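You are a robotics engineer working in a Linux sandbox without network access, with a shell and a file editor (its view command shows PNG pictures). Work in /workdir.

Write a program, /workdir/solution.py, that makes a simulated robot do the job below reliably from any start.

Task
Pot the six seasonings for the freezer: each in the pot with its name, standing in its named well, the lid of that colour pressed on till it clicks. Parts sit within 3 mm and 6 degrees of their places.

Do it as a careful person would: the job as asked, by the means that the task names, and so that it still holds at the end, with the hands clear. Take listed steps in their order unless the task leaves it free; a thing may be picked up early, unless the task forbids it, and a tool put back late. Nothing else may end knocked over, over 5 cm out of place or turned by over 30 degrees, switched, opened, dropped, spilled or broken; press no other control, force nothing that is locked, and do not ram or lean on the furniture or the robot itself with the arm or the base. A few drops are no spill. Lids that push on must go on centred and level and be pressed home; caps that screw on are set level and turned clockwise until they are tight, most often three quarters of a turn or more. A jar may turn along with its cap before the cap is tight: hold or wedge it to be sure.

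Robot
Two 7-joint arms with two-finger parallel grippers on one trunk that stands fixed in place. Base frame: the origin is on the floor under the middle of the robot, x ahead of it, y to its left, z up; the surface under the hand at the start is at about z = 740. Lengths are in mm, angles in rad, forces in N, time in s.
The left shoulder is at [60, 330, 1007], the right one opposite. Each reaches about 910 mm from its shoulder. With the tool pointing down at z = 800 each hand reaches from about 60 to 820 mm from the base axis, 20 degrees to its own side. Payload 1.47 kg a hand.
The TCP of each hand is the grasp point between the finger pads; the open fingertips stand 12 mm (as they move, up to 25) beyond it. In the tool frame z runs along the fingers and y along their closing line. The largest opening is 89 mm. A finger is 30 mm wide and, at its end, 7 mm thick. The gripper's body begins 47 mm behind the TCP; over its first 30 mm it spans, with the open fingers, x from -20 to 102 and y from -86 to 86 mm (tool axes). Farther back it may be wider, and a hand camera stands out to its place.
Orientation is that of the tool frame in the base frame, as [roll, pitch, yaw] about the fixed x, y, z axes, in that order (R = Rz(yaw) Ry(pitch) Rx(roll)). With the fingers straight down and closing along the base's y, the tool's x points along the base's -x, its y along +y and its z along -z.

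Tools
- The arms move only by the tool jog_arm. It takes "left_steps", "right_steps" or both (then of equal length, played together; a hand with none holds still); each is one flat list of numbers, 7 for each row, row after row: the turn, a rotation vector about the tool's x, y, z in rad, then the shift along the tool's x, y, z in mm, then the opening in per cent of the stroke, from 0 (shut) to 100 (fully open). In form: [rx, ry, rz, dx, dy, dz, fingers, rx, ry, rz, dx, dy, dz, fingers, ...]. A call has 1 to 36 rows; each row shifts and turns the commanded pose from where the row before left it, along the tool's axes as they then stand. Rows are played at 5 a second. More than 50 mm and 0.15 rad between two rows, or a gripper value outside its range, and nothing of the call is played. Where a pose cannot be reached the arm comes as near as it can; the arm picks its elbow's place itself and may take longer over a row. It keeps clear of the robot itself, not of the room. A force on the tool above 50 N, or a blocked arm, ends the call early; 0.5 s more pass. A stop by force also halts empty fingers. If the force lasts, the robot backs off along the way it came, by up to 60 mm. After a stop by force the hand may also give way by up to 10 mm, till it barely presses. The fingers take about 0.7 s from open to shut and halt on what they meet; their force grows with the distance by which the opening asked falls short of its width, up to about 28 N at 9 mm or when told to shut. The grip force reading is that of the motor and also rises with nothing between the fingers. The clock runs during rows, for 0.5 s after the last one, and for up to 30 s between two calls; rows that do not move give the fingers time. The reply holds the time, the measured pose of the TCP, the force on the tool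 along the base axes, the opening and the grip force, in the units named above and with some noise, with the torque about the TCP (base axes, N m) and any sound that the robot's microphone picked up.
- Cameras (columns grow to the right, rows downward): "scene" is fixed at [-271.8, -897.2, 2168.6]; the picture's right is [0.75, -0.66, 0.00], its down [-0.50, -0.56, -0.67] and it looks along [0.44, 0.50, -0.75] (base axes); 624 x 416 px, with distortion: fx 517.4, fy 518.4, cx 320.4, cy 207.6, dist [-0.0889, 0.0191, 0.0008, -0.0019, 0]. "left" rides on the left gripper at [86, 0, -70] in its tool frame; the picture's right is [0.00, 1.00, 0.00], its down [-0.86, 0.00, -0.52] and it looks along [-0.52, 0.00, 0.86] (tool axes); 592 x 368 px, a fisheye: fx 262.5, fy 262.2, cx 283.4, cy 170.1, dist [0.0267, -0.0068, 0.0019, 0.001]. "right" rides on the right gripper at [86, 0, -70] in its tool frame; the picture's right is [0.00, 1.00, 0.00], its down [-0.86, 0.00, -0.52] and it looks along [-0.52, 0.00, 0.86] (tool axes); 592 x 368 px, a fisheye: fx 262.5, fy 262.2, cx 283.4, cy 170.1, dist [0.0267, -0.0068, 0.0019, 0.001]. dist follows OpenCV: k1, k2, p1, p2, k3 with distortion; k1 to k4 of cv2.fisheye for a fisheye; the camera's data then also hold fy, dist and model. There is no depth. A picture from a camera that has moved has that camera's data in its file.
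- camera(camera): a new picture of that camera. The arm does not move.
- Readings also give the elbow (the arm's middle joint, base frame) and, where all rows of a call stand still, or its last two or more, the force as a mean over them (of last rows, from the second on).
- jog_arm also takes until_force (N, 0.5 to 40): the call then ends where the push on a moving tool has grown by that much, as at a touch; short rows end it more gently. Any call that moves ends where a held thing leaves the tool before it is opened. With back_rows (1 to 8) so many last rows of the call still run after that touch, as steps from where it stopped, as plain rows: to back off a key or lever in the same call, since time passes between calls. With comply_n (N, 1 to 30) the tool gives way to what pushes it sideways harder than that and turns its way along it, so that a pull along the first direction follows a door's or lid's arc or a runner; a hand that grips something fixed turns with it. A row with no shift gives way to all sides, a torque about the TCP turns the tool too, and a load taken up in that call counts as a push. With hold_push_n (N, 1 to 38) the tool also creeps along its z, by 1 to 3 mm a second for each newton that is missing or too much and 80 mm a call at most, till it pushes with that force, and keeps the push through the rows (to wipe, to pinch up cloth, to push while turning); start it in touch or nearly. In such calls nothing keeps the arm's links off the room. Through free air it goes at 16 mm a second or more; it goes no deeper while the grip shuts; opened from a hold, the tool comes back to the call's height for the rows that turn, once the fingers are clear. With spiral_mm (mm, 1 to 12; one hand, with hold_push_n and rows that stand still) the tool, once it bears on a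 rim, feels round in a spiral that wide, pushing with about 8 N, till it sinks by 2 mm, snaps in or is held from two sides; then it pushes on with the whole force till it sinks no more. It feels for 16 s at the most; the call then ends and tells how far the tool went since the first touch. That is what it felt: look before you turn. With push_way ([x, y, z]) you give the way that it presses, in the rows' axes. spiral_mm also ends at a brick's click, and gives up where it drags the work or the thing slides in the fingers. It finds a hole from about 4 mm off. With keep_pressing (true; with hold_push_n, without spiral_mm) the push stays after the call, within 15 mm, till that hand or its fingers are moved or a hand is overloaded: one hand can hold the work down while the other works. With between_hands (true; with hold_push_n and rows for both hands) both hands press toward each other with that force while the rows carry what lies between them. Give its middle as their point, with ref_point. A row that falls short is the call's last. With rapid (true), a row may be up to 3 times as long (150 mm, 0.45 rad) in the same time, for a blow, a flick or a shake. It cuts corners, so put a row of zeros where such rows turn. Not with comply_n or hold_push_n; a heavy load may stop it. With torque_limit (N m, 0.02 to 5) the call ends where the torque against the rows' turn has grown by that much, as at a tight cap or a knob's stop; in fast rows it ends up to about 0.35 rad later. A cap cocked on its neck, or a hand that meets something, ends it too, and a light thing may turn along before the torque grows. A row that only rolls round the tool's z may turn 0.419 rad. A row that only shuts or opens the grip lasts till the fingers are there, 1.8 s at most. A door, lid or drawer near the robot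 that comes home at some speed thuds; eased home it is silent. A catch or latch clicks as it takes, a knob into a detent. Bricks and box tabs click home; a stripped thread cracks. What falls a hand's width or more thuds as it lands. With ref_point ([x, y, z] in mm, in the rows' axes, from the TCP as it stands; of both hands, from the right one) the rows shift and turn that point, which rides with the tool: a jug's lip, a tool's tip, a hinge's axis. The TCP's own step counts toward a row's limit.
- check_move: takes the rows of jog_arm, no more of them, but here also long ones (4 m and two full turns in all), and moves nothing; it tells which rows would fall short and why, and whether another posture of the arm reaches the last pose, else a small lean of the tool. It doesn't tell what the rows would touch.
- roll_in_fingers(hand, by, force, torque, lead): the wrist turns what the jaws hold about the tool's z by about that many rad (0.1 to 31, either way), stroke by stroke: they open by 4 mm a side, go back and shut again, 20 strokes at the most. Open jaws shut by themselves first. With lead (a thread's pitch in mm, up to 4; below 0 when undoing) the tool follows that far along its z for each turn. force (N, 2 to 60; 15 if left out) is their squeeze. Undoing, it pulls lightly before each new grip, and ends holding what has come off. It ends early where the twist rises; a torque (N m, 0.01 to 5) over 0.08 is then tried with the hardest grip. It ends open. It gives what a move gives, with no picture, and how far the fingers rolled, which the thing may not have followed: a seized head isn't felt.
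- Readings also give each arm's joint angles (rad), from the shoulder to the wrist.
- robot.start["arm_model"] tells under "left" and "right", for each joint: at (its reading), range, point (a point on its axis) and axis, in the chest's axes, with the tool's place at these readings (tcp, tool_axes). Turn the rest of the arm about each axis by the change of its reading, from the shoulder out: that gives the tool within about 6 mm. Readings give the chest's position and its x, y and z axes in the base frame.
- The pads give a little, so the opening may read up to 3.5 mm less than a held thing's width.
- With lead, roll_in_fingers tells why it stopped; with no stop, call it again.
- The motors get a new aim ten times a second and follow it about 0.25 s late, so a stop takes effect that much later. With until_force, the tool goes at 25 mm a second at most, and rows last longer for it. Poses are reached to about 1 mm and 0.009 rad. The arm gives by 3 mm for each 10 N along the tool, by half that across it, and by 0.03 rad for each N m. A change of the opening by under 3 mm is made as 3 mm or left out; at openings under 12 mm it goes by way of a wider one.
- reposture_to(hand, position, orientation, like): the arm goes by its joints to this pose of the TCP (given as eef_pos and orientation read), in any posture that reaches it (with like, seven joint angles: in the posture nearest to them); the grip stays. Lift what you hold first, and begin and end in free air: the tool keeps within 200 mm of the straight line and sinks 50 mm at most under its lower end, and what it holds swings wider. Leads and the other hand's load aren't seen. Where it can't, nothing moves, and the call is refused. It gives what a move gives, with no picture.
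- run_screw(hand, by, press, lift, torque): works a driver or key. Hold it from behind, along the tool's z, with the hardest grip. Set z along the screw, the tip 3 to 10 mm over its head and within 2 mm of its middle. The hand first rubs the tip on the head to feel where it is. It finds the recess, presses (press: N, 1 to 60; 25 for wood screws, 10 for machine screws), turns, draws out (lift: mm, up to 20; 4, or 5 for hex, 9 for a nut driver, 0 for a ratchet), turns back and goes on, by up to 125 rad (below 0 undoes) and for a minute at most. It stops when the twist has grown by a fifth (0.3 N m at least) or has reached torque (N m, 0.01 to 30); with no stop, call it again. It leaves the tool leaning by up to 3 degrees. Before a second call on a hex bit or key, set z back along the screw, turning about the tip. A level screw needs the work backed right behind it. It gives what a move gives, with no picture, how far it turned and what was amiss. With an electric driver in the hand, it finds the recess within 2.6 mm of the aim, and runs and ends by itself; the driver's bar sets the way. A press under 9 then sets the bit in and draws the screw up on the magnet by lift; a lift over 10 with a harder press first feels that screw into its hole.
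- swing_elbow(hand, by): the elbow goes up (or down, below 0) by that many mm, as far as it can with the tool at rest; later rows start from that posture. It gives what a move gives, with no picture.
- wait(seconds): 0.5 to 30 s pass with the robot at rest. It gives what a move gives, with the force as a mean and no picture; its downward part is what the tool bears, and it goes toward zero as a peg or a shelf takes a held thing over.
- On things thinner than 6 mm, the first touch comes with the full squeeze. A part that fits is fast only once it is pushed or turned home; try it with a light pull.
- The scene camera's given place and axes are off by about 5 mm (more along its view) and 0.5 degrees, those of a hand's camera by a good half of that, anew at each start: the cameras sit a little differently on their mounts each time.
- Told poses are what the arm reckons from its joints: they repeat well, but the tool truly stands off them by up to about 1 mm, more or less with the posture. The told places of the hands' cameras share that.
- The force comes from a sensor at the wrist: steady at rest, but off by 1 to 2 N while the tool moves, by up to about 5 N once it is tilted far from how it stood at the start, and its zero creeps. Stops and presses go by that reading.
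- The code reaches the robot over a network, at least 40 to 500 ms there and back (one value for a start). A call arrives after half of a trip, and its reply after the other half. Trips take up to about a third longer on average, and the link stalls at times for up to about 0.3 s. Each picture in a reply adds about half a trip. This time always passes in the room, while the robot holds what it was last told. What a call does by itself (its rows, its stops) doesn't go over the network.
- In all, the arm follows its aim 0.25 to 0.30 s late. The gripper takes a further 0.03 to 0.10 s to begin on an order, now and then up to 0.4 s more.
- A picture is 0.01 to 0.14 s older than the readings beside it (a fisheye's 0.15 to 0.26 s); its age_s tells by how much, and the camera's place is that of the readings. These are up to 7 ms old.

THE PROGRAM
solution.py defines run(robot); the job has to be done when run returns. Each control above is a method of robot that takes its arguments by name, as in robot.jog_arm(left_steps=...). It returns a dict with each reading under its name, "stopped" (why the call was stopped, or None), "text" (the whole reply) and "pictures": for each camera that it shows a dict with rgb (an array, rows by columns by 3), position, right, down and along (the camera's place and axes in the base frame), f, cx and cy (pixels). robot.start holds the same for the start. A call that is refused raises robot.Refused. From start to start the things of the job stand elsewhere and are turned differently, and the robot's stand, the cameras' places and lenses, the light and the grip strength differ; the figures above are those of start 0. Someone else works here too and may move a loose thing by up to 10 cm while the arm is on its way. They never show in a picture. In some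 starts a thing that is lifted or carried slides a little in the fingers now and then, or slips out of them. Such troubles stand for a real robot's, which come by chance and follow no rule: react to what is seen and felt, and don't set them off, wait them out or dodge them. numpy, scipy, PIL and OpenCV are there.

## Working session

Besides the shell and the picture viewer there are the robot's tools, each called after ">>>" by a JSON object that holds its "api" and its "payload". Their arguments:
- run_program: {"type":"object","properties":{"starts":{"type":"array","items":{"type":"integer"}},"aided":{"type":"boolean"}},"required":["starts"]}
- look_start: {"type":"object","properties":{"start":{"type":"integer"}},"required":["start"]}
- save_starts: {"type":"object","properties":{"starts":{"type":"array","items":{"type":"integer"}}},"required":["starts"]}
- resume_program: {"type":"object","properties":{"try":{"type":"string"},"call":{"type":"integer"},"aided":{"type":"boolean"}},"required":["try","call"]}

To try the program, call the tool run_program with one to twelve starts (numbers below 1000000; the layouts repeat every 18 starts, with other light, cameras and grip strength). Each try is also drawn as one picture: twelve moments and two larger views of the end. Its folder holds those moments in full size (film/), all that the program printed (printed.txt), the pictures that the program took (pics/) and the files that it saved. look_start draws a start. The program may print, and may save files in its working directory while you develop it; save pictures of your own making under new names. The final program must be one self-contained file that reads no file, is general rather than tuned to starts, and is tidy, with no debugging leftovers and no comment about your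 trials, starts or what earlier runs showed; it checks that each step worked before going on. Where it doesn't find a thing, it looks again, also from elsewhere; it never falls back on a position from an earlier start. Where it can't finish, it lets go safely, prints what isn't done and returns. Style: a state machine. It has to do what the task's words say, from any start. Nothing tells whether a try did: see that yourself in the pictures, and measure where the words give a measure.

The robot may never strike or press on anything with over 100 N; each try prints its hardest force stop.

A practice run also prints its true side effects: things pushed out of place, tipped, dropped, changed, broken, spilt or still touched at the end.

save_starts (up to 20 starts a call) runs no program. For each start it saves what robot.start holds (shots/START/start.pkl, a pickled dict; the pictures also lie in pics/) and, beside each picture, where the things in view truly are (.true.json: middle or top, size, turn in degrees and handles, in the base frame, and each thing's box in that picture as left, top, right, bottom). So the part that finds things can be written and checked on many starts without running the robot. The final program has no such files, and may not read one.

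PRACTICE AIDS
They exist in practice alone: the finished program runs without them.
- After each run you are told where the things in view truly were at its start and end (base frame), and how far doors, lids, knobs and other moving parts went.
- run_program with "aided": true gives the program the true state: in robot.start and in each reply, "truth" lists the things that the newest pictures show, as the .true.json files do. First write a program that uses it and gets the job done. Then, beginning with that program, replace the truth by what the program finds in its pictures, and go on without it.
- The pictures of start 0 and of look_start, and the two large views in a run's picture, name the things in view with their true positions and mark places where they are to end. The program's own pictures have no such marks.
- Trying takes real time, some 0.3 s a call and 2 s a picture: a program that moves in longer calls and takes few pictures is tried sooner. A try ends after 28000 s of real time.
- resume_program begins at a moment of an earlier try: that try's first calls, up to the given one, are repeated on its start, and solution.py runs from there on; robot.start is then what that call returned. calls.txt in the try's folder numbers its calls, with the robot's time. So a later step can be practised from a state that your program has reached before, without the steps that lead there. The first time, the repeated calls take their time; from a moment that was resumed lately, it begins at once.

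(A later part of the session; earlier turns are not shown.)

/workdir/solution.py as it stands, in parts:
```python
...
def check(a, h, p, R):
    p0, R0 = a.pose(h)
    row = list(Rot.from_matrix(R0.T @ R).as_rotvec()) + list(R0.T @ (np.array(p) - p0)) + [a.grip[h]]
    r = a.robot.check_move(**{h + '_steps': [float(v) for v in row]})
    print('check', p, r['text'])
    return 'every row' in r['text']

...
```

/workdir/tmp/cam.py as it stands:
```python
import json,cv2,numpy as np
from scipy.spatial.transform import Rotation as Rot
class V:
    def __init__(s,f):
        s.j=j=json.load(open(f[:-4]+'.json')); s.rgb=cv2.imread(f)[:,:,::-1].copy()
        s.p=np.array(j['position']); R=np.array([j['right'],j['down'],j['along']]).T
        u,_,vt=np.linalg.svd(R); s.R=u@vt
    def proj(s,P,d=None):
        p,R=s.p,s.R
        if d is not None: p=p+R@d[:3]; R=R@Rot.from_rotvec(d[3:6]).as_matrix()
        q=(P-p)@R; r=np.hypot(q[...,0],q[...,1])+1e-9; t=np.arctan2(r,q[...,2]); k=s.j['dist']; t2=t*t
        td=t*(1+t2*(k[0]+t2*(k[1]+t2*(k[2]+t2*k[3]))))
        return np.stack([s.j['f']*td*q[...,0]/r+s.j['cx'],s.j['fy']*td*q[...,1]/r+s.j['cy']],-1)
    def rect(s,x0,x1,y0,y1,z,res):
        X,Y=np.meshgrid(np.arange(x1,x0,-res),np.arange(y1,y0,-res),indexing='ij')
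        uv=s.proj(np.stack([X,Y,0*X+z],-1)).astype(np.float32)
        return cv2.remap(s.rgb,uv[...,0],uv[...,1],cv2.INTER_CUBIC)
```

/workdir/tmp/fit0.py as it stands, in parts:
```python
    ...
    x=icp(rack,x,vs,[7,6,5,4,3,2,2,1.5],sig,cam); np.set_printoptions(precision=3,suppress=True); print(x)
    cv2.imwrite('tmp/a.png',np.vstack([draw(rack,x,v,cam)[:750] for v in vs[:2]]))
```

```bash
cd /workdir; cat runs/005_start0/printed.txt | cut -c1-420
```

```text
go [ 330.  520. 1000.] left t 54.4 [331.1, 519.7, 1000.2] [3.142, 0.0, -3.142] F [0.7, 0.3, -0.2] T [-0.05, 0.09, -0.01] w 44.5 0.0 None []
go [ 500. -200.  980.] right t 56.1 [499.4, -199.7, 981.1] [3.137, 0.0, -3.138] F [0.2, -0.2, 0.0] T [0.03, 0.03, 0.01] w 19.6 28.3 None []
    q [1.772, -0.302, -1.368, 2.042, -0.314, 1.178, -2.609] [125.9, -395.1, 1290.0] [5.76, -0.873]
reposture right t 58.1 [500.0, -199.9, 980.0] [3.138, 0.0, -3.138] F [0.2, -0.2, 0.1] T [0.03, 0.03, 0.02] w 19.6 28.1 None []
    q [0.799, -0.051, -0.504, 2.054, -0.023, 1.131, -2.84] [99.9, -325.0, 1301.9] 
go [535. 133. 900.] right t 60.7 [535.3, 133.4, 898.6] [-3.138, 0.002, 3.138] F [-0.1, -0.4, 0.3] T [0.07, -0.01, 0.01] w 19.6 27.7 None []
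    q [0.925, 0.771, -0.251, 1.143, 0.18, 1.25, -2.452] [215.1, -146.1, 1182.0] [5.76, -0.698]
go [560. 170. 900.] right t 61.8 [560.7, 168.7, 899.6] [-3.142, -0.005, 3.139] F [-0.7, -0.5, -0.5] T [0.08, -0.09, 0.01] w 19.6 27.9 None []
    q [0.845, 1.096, -0.211, 0.555, 0.19, 1.504, -2.407] [257.1, -124.9, 1094.9] [5.585, -0.698]
go [350. 100. 900.] right t 63.9 [349.8, 100.1, 900.0] [3.14, 0.003, 3.142] F [0.1, -0.1, 0.0] T [0.02, 0.02, 0.02] w 19.6 27.9 None []
    q [1.21, 0.234, -0.246, 1.957, 0.066, 0.955, -2.211] [114.0, -225.1, 1279.9] [5.934, -0.873]
go [ 300. -250.  900.] right t 66.5 [301.5, -250.4, 900.4] [3.141, 0.0, 3.141] F [0.1, 0.0, 0.0] T [0.01, 0.02, 0.02] w 19.6 28.0 None []
    q [0.819, -0.803, -0.494, 2.831, -0.396, 1.086, -2.487] [-43.8, -477.9, 1243.8] [6.283, -1.396]
go [ 350. -500.  900.] right t 69.5 [351.1, -498.4, 900.2] [-3.138, 0.003, 2.143] F [0.0, -0.4, 0.0] T [0.06, -0.01, 0.02] w 19.6 27.7 None []
    q [0.389, -0.569, -0.873, 2.585, -0.515, 1.011, -2.25] [-44.2, -416.0, 1271.9] [5.76, -1.222]
go [ 650. -450.  900.] right t 72.5 [649.3, -451.7, 902.5] [3.14, -0.002, 2.143] F [-0.1, -0.3, -0.1] T [0.04, -0.01, 0.01] w 19.6 28.5 None []
    q [0.415, 0.658, -0.831, 1.531, 0.513, 1.182, -2.653] [265.0, -282.0, 1217.0] [5.934, -0.524]
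go [ 720. -250.  900.] right t 75.1 [720.2, -249.6, 897.5] [3.136, 0.0, 2.639] F [-0.4, -0.6, 0.0] T [0.07, -0.05, 0.02] w 19.6 28.0 None []
    q [0.48, 0.845, -0.623, 1.134, 0.475, 1.295, -2.74] [294.0, -243.1, 1169.9] [5.934, -0.349]
go [ 450. -150.  900.] right t 78.0 [449.5, -150.7, 901.4] [3.138, 0.003, 1.143] F [-0.4, -0.7, -0.4] T [0.11, -0.04, 0.01] w 19.6 28.2 None []
    q [1.677, -0.152, -1.22, 2.297, -0.188, 0.908, -0.564] [112.1, -351.0, 1299.0] [3.665, -3.142]
go [ 450. -150.  900.] right t 81.6 [450.3, -149.5, 899.7] [3.14, 0.0, 3.14] F [0.1, -0.5, 0.0] T [0.07, 0.03, 0.01] w 19.6 28.3 None []
    q [1.976, -0.508, -1.442, 2.265, -0.595, 1.033, -2.253] [161.9, -435.1, 1265.8] [5.585, -1.047]
go [535. 133. 900.] right t 85.3 [534.6, 132.6, 899.4] [3.141, 0.0, 3.14] F [0.7, -0.8, 0.3] T [0.12, 0.1, 0.02] w 19.6 28.0 None []
    q [0.852, 0.754, -0.127, 1.155, 0.093, 1.239, -2.412] [222.1, -155.2, 1185.1] [5.76, -0.698]
go [535.5 133.  890. ] right t 86.1 [535.8, 132.6, 890.4] [3.141, 0.0, 3.138] F [0.1, 0.1, 0.0] T [-0.01, 0.01, 0.02] w 19.6 27.7 None []
look right [('chilli pot', [536.0, 133.0, 793.0], 0), ('bonnet chilli', [533.0, 128.0, 786.0], 0), ('red lid', [536.0, 133.0, 868.0], 1)]
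go [535.5 133.  862. ] right t 87.2 [535.7, 134.1, 864.1] [3.14, 0.002, -3.135] F [0.0, -0.2, 0.4] T [0.05, -0.01, 0.02] w 19.6 28.1 None []
look right [('chilli pot', [536.0, 133.0, 793.0], 0), ('bonnet chilli', [533.0, 128.0, 786.0], 0), ('red lid', [536.0, 134.0, 840.0], 1)]
go [535.5 133.  835. ] right t 89.2 [535.1, 132.8, 849.1] [-3.141, 0.0, -3.135] F [-0.1, 0.0, 0.5] T [0.03, -0.06, 0.02] w 19.6 27.9 stopped in row 6 (right hand): the force on the tool changed by as much as was asked; the commanded pose now lies on the row's line, as far along as the tool got ["stopped in row 6 (right hand): the force on the tool changed by as much as was asked; the commanded pose now lies on the ro
look right [('chilli pot', [536.0, 133.0, 793.0], 0), ('bonnet chilli', [533.0, 128.0, 786.0], 0), ('red lid', [536.0, 133.0, 827.0], 1)]
fingers right t 91.0 [535.9, 133.7, 848.9] [3.14, 0.002, -3.135] F [-0.8, -0.8, 7.5] T [0.05, -0.02, 0.02] w 19.6 28.2 None []
look right [('chilli pot', [536.0, 134.0, 793.0], 0), ('bonnet chilli', [534.0, 129.0, 785.0], 0), ('red lid', [536.0, 134.0, 827.0], 0)]
fingers right t 92.9 [536.1, 134.0, 848.8] [3.14, 0.002, -3.135] F [-2.8, -2.8, 14.0] T [-0.03, 0.06, 0.01] w 19.6 27.7 None []
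look right [('chilli pot', [536.0, 134.0, 793.0], 0), ('bonnet chilli', [534.0, 129.0, 785.0], 0), ('red lid', [537.0, 135.0, 827.0], 0)]
fingers right t 94.8 [536.5, 134.5, 848.3] [3.138, 0.003, -3.136] F [-5.4, -5.7, 20.8] T [-0.09, 0.13, 0.01] w 19.6 27.3 None []
look right [('chilli pot', [536.0, 134.0, 793.0], 1), ('bonnet chilli', [534.0, 129.0, 785.0], 1), ('red lid', [537.0, 135.0, 827.0], 1)]
fingers right t 96.6 [536.0, 134.3, 847.5] [3.14, 0.005, -3.135] F [-8.1, -7.9, 25.4] T [-0.22, 0.13, 0.02] w 19.6 27.9 None ['heard: snap']
look right [('chilli pot', [536.0, 134.0, 793.0], 1), ('bonnet chilli', [534.0, 129.0, 785.0], 1), ('red lid', [537.0, 134.0, 826.0], 1)]
fingers right t 98.4 [536.3, 134.5, 847.5] [3.14, 0.007, -3.137] F [-10.7, -10.6, 31.9] T [-0.3, 0.19, 0.02] w 19.6 27.8 None []
look right [('chilli pot', [536.0, 134.0, 793.0], 1), ('bonnet chilli', [534.0, 129.0, 785.0], 1), ('red lid', [537.0, 135.0, 826.0], 1)]
fingers right t 100.8 [536.6, 134.3, 848.2] [-3.141, 0.005, -3.136] F [0.1, -0.3, 0.1] T [0.05, 0.01, 0.02] w 35.6 0.0 None []
go [535.5 133.  900. ] right t 102.0 [534.7, 131.6, 875.9] [-3.14, -0.005, 3.138] F [0.0, -0.4, 0.4] T [0.07, 0.01, 0.02] w 35.6 0.0 None []
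look right [('chilli pot', [536.0, 134.0, 793.0], 0), ('bonnet chilli', [534.0, 129.0, 786.0], 0), ('red lid', [536.0, 134.0, 826.0], 0)]
go [445.5 133.  870. ] right t 103.9 [445.5, 133.1, 869.7] [3.139, 0.599, 3.141] F [0.1, -0.2, -0.1] T [0.04, 0.0, 0.04] w 35.6 0.1 None []
look right [('chilli pot', [536.0, 134.0, 793.0], 0), ('bonnet chilli', [534.0, 129.0, 786.0], 0), ('red lid', [536.0, 134.0, 826.0], 0)]
```

```bash
cd /workdir; python3 - <<'EOF'
import sys; sys.path.insert(0,'tmp')
from cam import *
ims=[]
for s in range(18):
    r=V(f'shots/{s}/pics/000_right.png'); l=V(f'shots/{s}/pics/000_left.png')
    a=r.rect(200,1000,-750,750,745,2.5); b=l.rect(200,1000,-750,750,745,2.5)
    k=int((750-(r.p[1]+l.p[1])/2-60)/2.5); a[:,:k]=b[:,:k]
    a=a[:,:,::-1].copy(); cv2.putText(a,str(s),(5,25),0,1,(0,255,255),2); ims.append(a)
cv2.imwrite('tmp/a.png',np.vstack([np.hstack(ims[i:i+3]) for i in range(0,18,3)]))
EOF
cat tmp/exp_base.py > solution.py; cat >> solution.py <<'EOF'
def run(robot):
    h = 'left'
    def jog(rows, **kw):
        r = robot.jog_arm(left_steps=[float(v) for row in rows for v in row], **kw)
        print(len(rows), rows[0], r['t'], r['left_eef_pos'], r['left_orientation'], r['left_joint angles'])
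        return r
    Z = [0, 0, 0, 0, 0, 0, 100]
    print(robot.start['left_eef_pos'])
    for k in range(3):
        jog([[0, 0, 0, -30, 0, 20, 100]] * 4); jog([Z]); jog([Z] * 3)
        jog([[0, 0, 0, 0.5, 0, 0, 100]]); jog([[0, 0, 0, 0.5, 0, 0, 100]]); jog([[0, 0, 0, -1, 0, 0, 100]])
        jog([[0, 0, 0, 0, 1, 0, 100]]); jog([[0, 0, 0, 0, -1, 0, 100]])
        jog([[0, 0, 0, 0, 0, 10, 100]]); jog([[0, 0, 0, 0, 0, -10, 100]])
        jog([[0, 0, 0, 30, 0, -20, 100]] * 4); jog([Z])
EOF
```

```text
(no output)
```

>>> {"api": "run_program", "payload": {"starts": [0], "aided": true}}

```text
start 0: the program ran to its end; ended at 37 s after 36 calls; force stops 0; side effects: none; picture: runs/006_start0/film.png
truly, at the start (base frame, mm): cold rack middle [486.0, 43.0, 768.0], turned -88.0 degrees; chilli pot middle [651.0, 393.0, 777.0], turned 115.0 degrees; garlic head middle [693.0, -41.0, 769.0], turned -105.0 degrees; ginger pot middle [434.0, 461.0, 777.0], turned 81.0 degrees; garlic pot middle [527.0, 488.0, 773.0], turned 81.0 degrees; ginger piece middle [650.0, 120.0, 761.0], turned -37.0 degrees; lime pot middle [382.0, 273.0, 777.0], turned -155.0 degrees; shallot pot middle [529.0, 242.0, 777.0], turned 22.0 degrees; bonnet chilli middle [693.0, 255.0, 766.0], turned 27.0 degrees; shallot middle [651.0, 197.0, 768.0], turned 11.0 degrees; turmeric pot middle [466.0, 335.0, 777.0], turned 173.0 degrees; turmeric piece middle [528.0, -232.0, 760.0], turned 125.0 degrees; lime middle [660.0, -184.0, 769.0], turned -12.0 degrees; red lid middle [528.0, -335.0, 766.0], turned -146.0 degrees; yellow lid middle [379.0, -285.0, 764.0], turned 170.0 degrees; green lid middle [637.0, -373.0, 766.0], turned 158.0 degrees
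truly, at the end (base frame, mm): cold rack middle [486.0, 43.0, 768.0], turned -88.0 degrees; chilli pot middle [651.0, 393.0, 777.0], turned 115.0 degrees; garlic head middle [693.0, -41.0, 769.0], turned -105.0 degrees; ginger pot middle [434.0, 461.0, 777.0], turned 81.0 degrees; garlic pot middle [527.0, 488.0, 773.0], turned 81.0 degrees; ginger piece middle [650.0, 120.0, 761.0], turned -37.0 degrees; lime pot middle [382.0, 273.0, 777.0], turned -155.0 degrees; shallot pot middle [529.0, 242.0, 777.0], turned 22.0 degrees; bonnet chilli middle [693.0, 255.0, 766.0], turned 27.0 degrees; shallot middle [651.0, 197.0, 768.0], turned 11.0 degrees; turmeric pot middle [466.0, 335.0, 777.0], turned 173.0 degrees; turmeric piece middle [528.0, -232.0, 760.0], turned 125.0 degrees; lime middle [660.0, -184.0, 769.0], turned -12.0 degrees; red lid middle [528.0, -335.0, 766.0], turned -146.0 degrees; yellow lid middle [379.0, -285.0, 764.0], turned 170.0 degrees; green lid middle [637.0, -373.0, 766.0], turned 158.0 degrees
57, 0.286, -0.599, 1.843, 0.182, 1.068, -3.051]
1 [0, 0, 0, -1, 0, 0, 100] 18.3 [580.1, 214.8, 930.1] [3.141, -0.002, -3.14] [0.757, 0.286, -0.599, 1.843, 0.182, 1.068, -3.051]
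1 [0, 0, 0, 0, 1, 0, 100] 19.1 [580.9, 215.4, 930.3] [3.141, -0.002, -3.14] [0.756, 0.288, -0.599, 1.841, 0.183, 1.068, -3.053]
1 [0, 0, 0, 0, -1, 0, 100] 19.9 [580.3, 214.7, 930.1] [3.141, -0.002, -3.14] [0.757, 0.286, -0.597, 1.845, 0.182, 1.066, -3.049]
1 [0, 0, 0, 0, 0, 10, 100] 20.8 [580.7, 215.1, 921.1] [3.141, -0.002, -3.14] [0.752, 0.298, -0.592, 1.855, 0.19, 1.045, -3.054]
1 [0, 0, 0, 0, 0, -10, 100] 21.6 [579.9, 214.6, 931.1] [-3.141, 0.0, -3.14] [0.754, 0.283, -0.592, 1.845, 0.178, 1.068, -3.047]
4 [0, 0, 0, 30, 0, -20, 100] 23.1 [459.8, 214.9, 1010.3] [-3.141, 0.001, -3.14] [0.841, -0.237, -0.51, 2.133, -0.124, 1.218, -2.754]
1 [0, 0, 0, 0, 0, 0, 100] 23.9 [460.2, 215.0, 1010.6] [-3.141, -0.002, -3.14] [0.841, -0.234, -0.511, 2.128, -0.12, 1.222, -2.758]
4 [0, 0, 0, -30, 0, 20, 100] 26.1 [580.3, 215.1, 931.2] [-3.141, 0.0, -3.14] [0.785, 0.291, -0.63, 1.841, 0.194, 1.072, -3.06]
1 [0, 0, 0, 0, 0, 0, 100] 27.7 [580.3, 215.1, 931.1] [-3.141, -0.002, -3.14] [0.785, 0.291, -0.63, 1.841, 0.194, 1.072, -3.06]
3 [0, 0, 0, 0, 0, 0, 100] 29.0 [580.3, 215.1, 931.1] [-3.141, -0.002, -3.14] [0.785, 0.291, -0.63, 1.841, 0.194, 1.072, -3.06]
1 [0, 0, 0, 0.5, 0, 0, 100] 29.8 [580.3, 215.1, 931.1] [-3.141, -0.002, -3.14] [0.785, 0.291, -0.63, 1.841, 0.194, 1.072, -3.06]
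1 [0, 0, 0, 0.5, 0, 0, 100] 30.6 [579.6, 214.2, 930.8] [-3.141, -0.002, -3.141] [0.787, 0.29, -0.63, 1.845, 0.192, 1.07, -3.056]
1 [0, 0, 0, -1, 0, 0, 100] 31.5 [580.4, 215.2, 930.9] [-3.141, -0.002, -3.14] [0.785, 0.291, -0.63, 1.841, 0.194, 1.072, -3.058]
1 [0, 0, 0, 0, 1, 0, 100] 32.4 [580.3, 215.1, 930.8] [-3.141, -0.002, -3.14] [0.785, 0.291, -0.63, 1.841, 0.194, 1.072, -3.058]
1 [0, 0, 0, 0, -1, 0, 100] 33.2 [580.3, 215.1, 930.8] [-3.141, -0.002, -3.14] [0.785, 0.291, -0.63, 1.841, 0.194, 1.072, -3.058]
1 [0, 0, 0, 0, 0, 10, 100] 34.0 [580.3, 215.4, 920.0] [-3.141, -0.002, -3.14] [0.778, 0.304, -0.621, 1.857, 0.202, 1.045, -3.065]
1 [0, 0, 0, 0, 0, -10, 100] 34.9 [580.6, 214.6, 930.9] [-3.141, 0.0, -3.141] [0.778, 0.291, -0.623, 1.841, 0.192, 1.07, -3.056]
4 [0, 0, 0, 30, 0, -20, 100] 36.5 [460.5, 215.0, 1010.3] [-3.141, 0.0, -3.14] [0.874, -0.239, -0.541, 2.129, -0.131, 1.22, -2.751]
1 [0, 0, 0, 0, 0, 0, 100] 37.3 [460.6, 214.9, 1010.7] [-3.141, -0.002, -3.14] [0.874, -0.237, -0.541, 2.126, -0.129, 1.223, -2.751]
```

View /workdir/tmp/a.png

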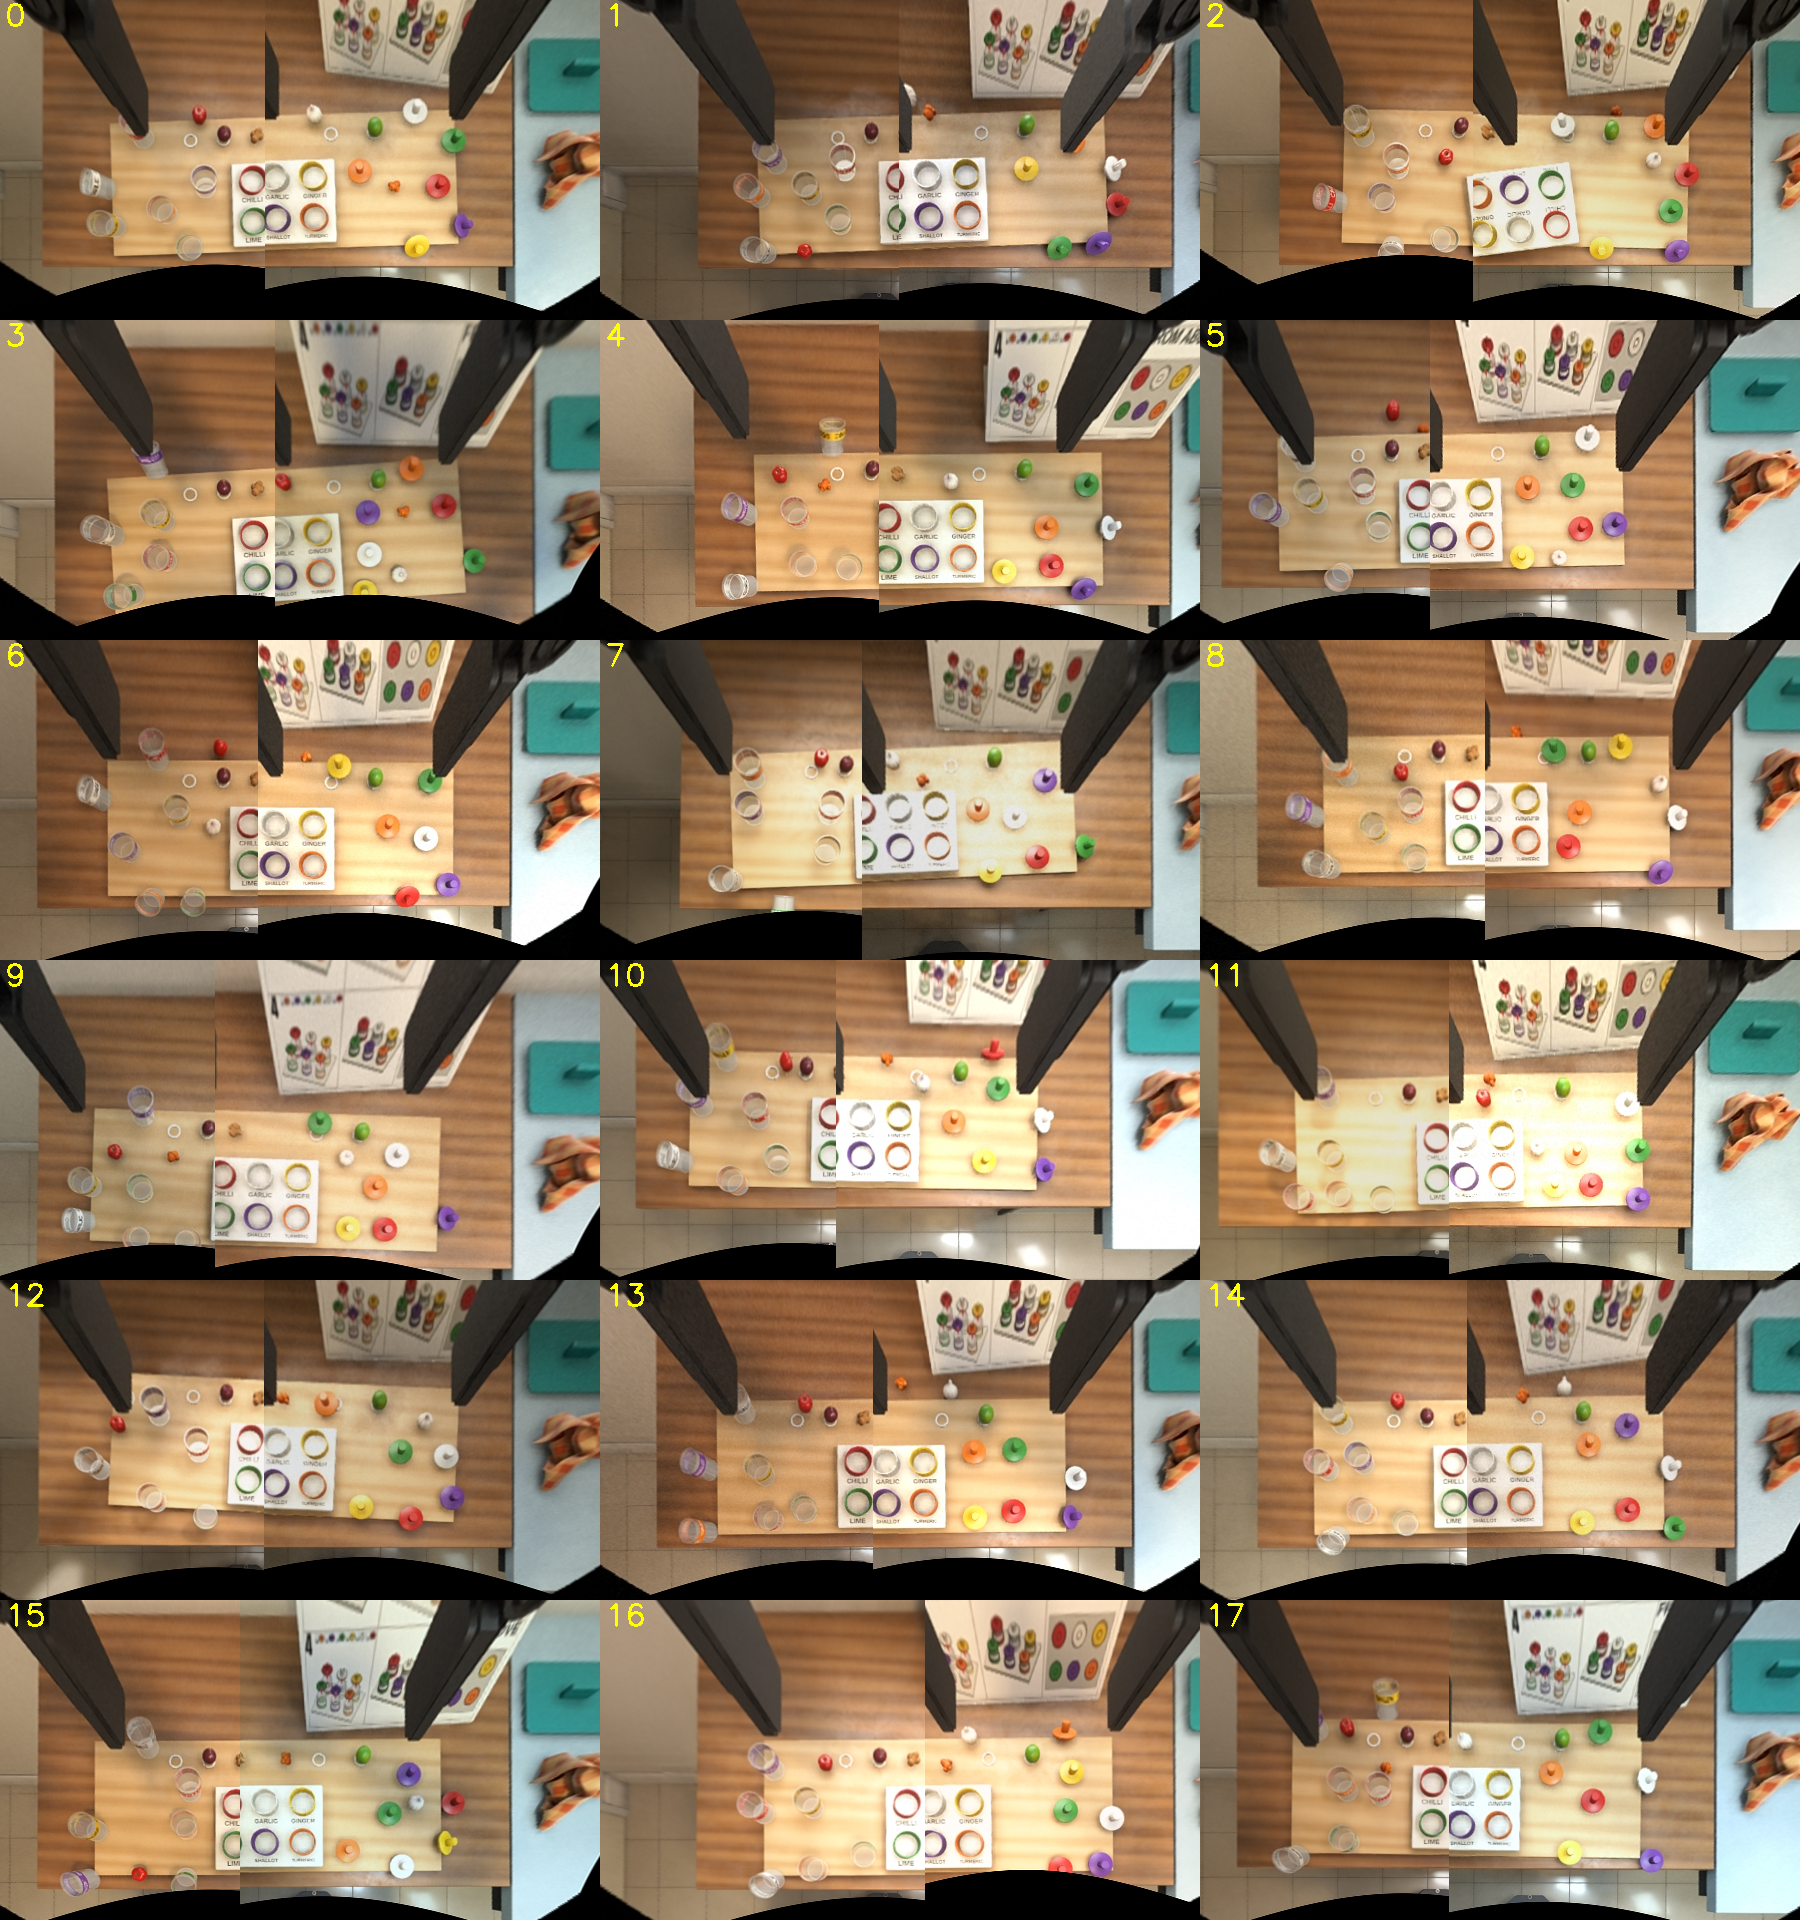

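```bash
cd /workdir; cat runs/006_start0/printed.txt | cut -c1-220
```

```text
[460.3, 214.8, 1010.5]
4 [0, 0, 0, -30, 0, 20, 100] 1.8 [580.3, 214.7, 929.9] [3.14, -0.003, 3.141] [0.784, 0.295, -0.627, 1.84, 0.194, 1.073, -3.058]
1 [0, 0, 0, 0, 0, 0, 100] 2.6 [580.3, 214.9, 930.2] [3.141, -0.002, -3.14] [0.782, 0.291, -0.627, 1.841, 0.194, 1.07, -3.058]
3 [0, 0, 0, 0, 0, 0, 100] 3.8 [580.4, 214.9, 930.3] [3.141, -0.002, -3.14] [0.782, 0.291, -0.627, 1.841, 0.194, 1.07, -3.058]
1 [0, 0, 0, 0.5, 0, 0, 100] 4.7 [580.3, 214.9, 930.3] [3.141, -0.002, -3.14] [0.782, 0.291, -0.627, 1.841, 0.194, 1.07, -3.058]
1 [0, 0, 0, 0.5, 0, 0, 100] 5.5 [579.0, 214.5, 930.2] [3.141, -0.002, 3.141] [0.785, 0.286, -0.627, 1.848, 0.19, 1.068, -3.056]
1 [0, 0, 0, -1, 0, 0, 100] 6.3 [580.5, 214.7, 930.3] [3.141, -0.002, -3.14] [0.782, 0.291, -0.625, 1.841, 0.194, 1.07, -3.058]
1 [0, 0, 0, 0, 1, 0, 100] 7.2 [580.3, 216.4, 930.3] [3.141, -0.002, -3.14] [0.78, 0.291, -0.627, 1.843, 0.192, 1.068, -3.06]
1 [0, 0, 0, 0, -1, 0, 100] 8.0 [580.4, 214.6, 930.1] [3.141, 0.0, 3.141] [0.78, 0.291, -0.625, 1.841, 0.192, 1.07, -3.058]
1 [0, 0, 0, 0, 0, 10, 100] 8.9 [580.3, 214.9, 921.1] [3.141, 0.0, -3.14] [0.775, 0.302, -0.618, 1.857, 0.201, 1.045, -3.063]
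1 [0, 0, 0, 0, 0, -10, 100] 9.7 [579.9, 215.3, 930.6] [3.141, 0.0, 3.141] [0.777, 0.288, -0.62, 1.845, 0.188, 1.068, -3.056]
4 [0, 0, 0, 30, 0, -20, 100] 11.3 [460.3, 215.2, 1011.1] [3.141, 0.002, -3.14] [0.869, -0.241, -0.536, 2.129, -0.131, 1.222, -2.751]
1 [0, 0, 0, 0, 0, 0, 100] 12.2 [460.6, 215.1, 1010.7] [3.141, -0.002, -3.14] [0.869, -0.237, -0.538, 2.126, -0.129, 1.223, -2.752]
4 [0, 0, 0, -30, 0, 20, 100] 13.6 [581.0, 214.7, 930.4] [3.141, -0.003, 3.141] [0.756, 0.29, -0.597, 1.838, 0.185, 1.073, -3.053]
1 [0, 0, 0, 0, 0, 0, 100] 14.5 [580.0, 214.7, 930.1] [3.141, -0.002, -3.14] [0.757, 0.286, -0.599, 1.845, 0.182, 1.066, -3.051]
3 [0, 0, 0, 0, 0, 0, 100] 15.7 [580.1, 214.8, 930.2] [3.141, -0.002, -3.14] [0.757, 0.286, -0.599, 1.843, 0.182, 1.068, -3.051]
1 [0, 0, 0, 0.5, 0, 0, 100] 16.5 [580.1, 214.8, 930.2] [3.141, -0.002, -3.14] [0.757, 0.286, -0.599, 1.843, 0.182, 1.068, -3.051]
1 [0, 0, 0, 0.5, 0, 0, 100] 17.4 [580.1, 214.8, 930.2] [3.141, -0.002, -3.14] [0.757, 0.286, -0.599, 1.843, 0.182, 1.068, -3.051]
1 [0, 0, 0, -1, 0, 0, 100] 18.3 [580.1, 214.8, 930.1] [3.141, -0.002, -3.14] [0.757, 0.286, -0.599, 1.843, 0.182, 1.068, -3.051]
1 [0, 0, 0, 0, 1, 0, 100] 19.1 [580.9, 215.4, 930.3] [3.141, -0.002, -3.14] [0.756, 0.288, -0.599, 1.841, 0.183, 1.068, -3.053]
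1 [0, 0, 0, 0, -1, 0, 100] 19.9 [580.3, 214.7, 930.1] [3.141, -0.002, -3.14] [0.757, 0.286, -0.597, 1.845, 0.182, 1.066, -3.049]
1 [0, 0, 0, 0, 0, 10, 100] 20.8 [580.7, 215.1, 921.1] [3.141, -0.002, -3.14] [0.752, 0.298, -0.592, 1.855, 0.19, 1.045, -3.054]
1 [0, 0, 0, 0, 0, -10, 100] 21.6 [579.9, 214.6, 931.1] [-3.141, 0.0, -3.14] [0.754, 0.283, -0.592, 1.845, 0.178, 1.068, -3.047]
4 [0, 0, 0, 30, 0, -20, 100] 23.1 [459.8, 214.9, 1010.3] [-3.141, 0.001, -3.14] [0.841, -0.237, -0.51, 2.133, -0.124, 1.218, -2.754]
1 [0, 0, 0, 0, 0, 0, 100] 23.9 [460.2, 215.0, 1010.6] [-3.141, -0.002, -3.14] [0.841, -0.234, -0.511, 2.128, -0.12, 1.222, -2.758]
4 [0, 0, 0, -30, 0, 20, 100] 26.1 [580.3, 215.1, 931.2] [-3.141, 0.0, -3.14] [0.785, 0.291, -0.63, 1.841, 0.194, 1.072, -3.06]
1 [0, 0, 0, 0, 0, 0, 100] 27.7 [580.3, 215.1, 931.1] [-3.141, -0.002, -3.14] [0.785, 0.291, -0.63, 1.841, 0.194, 1.072, -3.06]
3 [0, 0, 0, 0, 0, 0, 100] 29.0 [580.3, 215.1, 931.1] [-3.141, -0.002, -3.14] [0.785, 0.291, -0.63, 1.841, 0.194, 1.072, -3.06]
1 [0, 0, 0, 0.5, 0, 0, 100] 29.8 [580.3, 215.1, 931.1] [-3.141, -0.002, -3.14] [0.785, 0.291, -0.63, 1.841, 0.194, 1.072, -3.06]
1 [0, 0, 0, 0.5, 0, 0, 100] 30.6 [579.6, 214.2, 930.8] [-3.141, -0.002, -3.141] [0.787, 0.29, -0.63, 1.845, 0.192, 1.07, -3.056]
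1 [0, 0, 0, -1, 0, 0, 100] 31.5 [580.4, 215.2, 930.9] [-3.141, -0.002, -3.14] [0.785, 0.291, -0.63, 1.841, 0.194, 1.072, -3.058]
1 [0, 0, 0, 0, 1, 0, 100] 32.4 [580.3, 215.1, 930.8] [-3.141, -0.002, -3.14] [0.785, 0.291, -0.63, 1.841, 0.194, 1.072, -3.058]
1 [0, 0, 0, 0, -1, 0, 100] 33.2 [580.3, 215.1, 930.8] [-3.141, -0.002, -3.14] [0.785, 0.291, -0.63, 1.841, 0.194, 1.072, -3.058]
1 [0, 0, 0, 0, 0, 10, 100] 34.0 [580.3, 215.4, 920.0] [-3.141, -0.002, -3.14] [0.778, 0.304, -0.621, 1.857, 0.202, 1.045, -3.065]
1 [0, 0, 0, 0, 0, -10, 100] 34.9 [580.6, 214.6, 930.9] [-3.141, 0.0, -3.141] [0.778, 0.291, -0.623, 1.841, 0.192, 1.07, -3.056]
4 [0, 0, 0, 30, 0, -20, 100] 36.5 [460.5, 215.0, 1010.3] [-3.141, 0.0, -3.14] [0.874, -0.239, -0.541, 2.129, -0.131, 1.22, -2.751]
1 [0, 0, 0, 0, 0, 0, 100] 37.3 [460.6, 214.9, 1010.7] [-3.141, -0.002, -3.14] [0.874, -0.237, -0.541, 2.126, -0.129, 1.223, -2.751]
```

```bash
cd /workdir; mkdir -p dev; cat > dev/collect.py <<'EOF'
import numpy as np, json
from scipy.spatial.transform import Rotation

UP = np.array([0.0, 0.0, 1.0])
DOWNWARD = np.diag([-1.0, 1.0, -1.0])

def turn(v):
    return Rotation.from_rotvec(v).as_matrix()

class Pose:
    def __init__(self, pos, yaw, lean=(0, 0)):
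        self.pos, self.yaw, self.lean = np.array(pos, float), yaw, np.array(lean, float)
    @property
    def rot(self):
        return turn([-self.lean[1], self.lean[0], 0]) @ turn(UP * self.yaw) @ DOWNWARD
    def toward(self, o, s):
        return Pose(self.pos + s * (o.pos - self.pos), self.yaw + s * (o.yaw - self.yaw), self.lean + s * (o.lean - self.lean))

class Hand:
    def __init__(self, robot, name):
        self.robot, self.name, self.side = robot, name, 1 if name == 'left' else -1
        self.r = robot.start
        self.aim = Pose(self.r[name + '_eef_pos'], 0.0); self.opening = 100
        self.shoulder = np.array([60, 330 * self.side, 1007.0])
    def heading(self, pos):
        return np.arctan2(pos[1] - self.shoulder[1], pos[0] - self.shoulder[0])
    def yaw_for(self, pos, rel):
        return self.heading(pos) + self.side * rel
    def rows(self, goal):
        a = self.aim
        n = int(max(1, np.ceil(np.linalg.norm(goal.pos - a.pos) / 45), np.ceil((abs(goal.yaw - a.yaw) + np.linalg.norm(goal.lean - a.lean)) / 0.145)))
        out = []
        for i in range(n):
            p, q = a.toward(goal, i / n), a.toward(goal, (i + 1) / n)
            out += [*Rotation.from_matrix(p.rot.T @ q.rot).as_rotvec(), *(p.rot.T @ (q.pos - p.pos)), self.opening]
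        return {self.name + '_steps': [float(v) for v in out]}
    def travel(self, goal):
        d = goal.pos[:2] - self.shoulder[:2]; far = np.sqrt(630 ** 2 - (goal.pos[2] + 247 - 1007) ** 2) + 70
        if np.linalg.norm(d) > far: goal.pos[:2] = self.shoulder[:2] + d * far / np.linalg.norm(d)
        rel = self.side * (goal.yaw - self.heading(goal.pos))
        if rel < 0.3: goal.yaw = self.yaw_for(goal.pos, 0.3); rel = 0.3
        rows = self.rows(goal)
        c = self.robot.check_move(**rows)['text']
        if 'every row' in c:
            self.r = self.robot.jog_arm(**rows)
        else:
            print('   ', c)
            try:
                self.r = self.robot.reposture_to(hand=self.name, position=[float(v) for v in goal.pos], orientation=[float(v) for v in Rotation.from_matrix(goal.rot).as_euler('xyz')],
                    like=[float(-self.side * self.heading(goal.pos)), 0.3, 0, 1.7, 0, 1.2, float(rel - np.pi)])
            except self.robot.Refused as e:
                print('refused', e); return False
        self.aim = goal
        err = np.array(self.r[self.name + '_eef_pos']) - goal.pos
        print(self.name, np.round(goal.pos), round(goal.yaw, 2), 'err', np.round(err, 1), self.r[self.name + '_joint angles'], self.r['t'], self.r['stopped'], [l for l in self.r['text'].split('\n') if 'hand' in l])
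        return True

def run(robot):
    truth = {t['name']: t for t in robot.start['truth']}
    rack = np.array(truth['cold rack']['centre']); B = rack + [35, 0, 0]
    hands = {n: Hand(robot, n) for n in ('left', 'right')}
    tags = []
    def park(h):
        p = [330, 470 * h.side, 1000]; h.travel(Pose(p, h.yaw_for(p, 0.5)))
    def shoot(h, pose, tag):
        if h.travel(pose):
            robot.camera(camera=h.name); tags.append(tag)
    park(hands['right'])
    for n in ('left', 'right'):
        h = hands[n]; s = h.side
        for dx, dy, z, yaw in ((-20, 0, 900, 0), (0, 20, 880, 1.57), (20, 0, 900, 3.0)):
            shoot(h, Pose([rack[0] + dx, rack[1] + s * dy, z], s * yaw), 'rack')
        for dx, dy, yaw in ((-60, 170, 1.57), (60, 380, 1.57), (-170, 420, 0.3), (-170, 230, 0), (60, 330, 0), (100, 90, 0)):
            shoot(h, Pose([B[0] + dx, B[1] + s * dy, 920], s * yaw), 'survey')
        for name, t in truth.items():
            c = np.array(t['centre'])
            if name == 'cold rack' or (c[1] - rack[1]) * s < 0: continue
            for rel in ((1.7, 0.5) if name.endswith(('pot', 'lid')) else (0.5,)):
                p = [c[0], c[1], 875]
                shoot(h, Pose(p, h.yaw_for(p, rel)), name)
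        park(h)
    json.dump({'tags': tags, 'truth': truth}, open('tags.json', 'w'))
EOF
cp dev/collect.py solution.py
```

```text
(no output)
```

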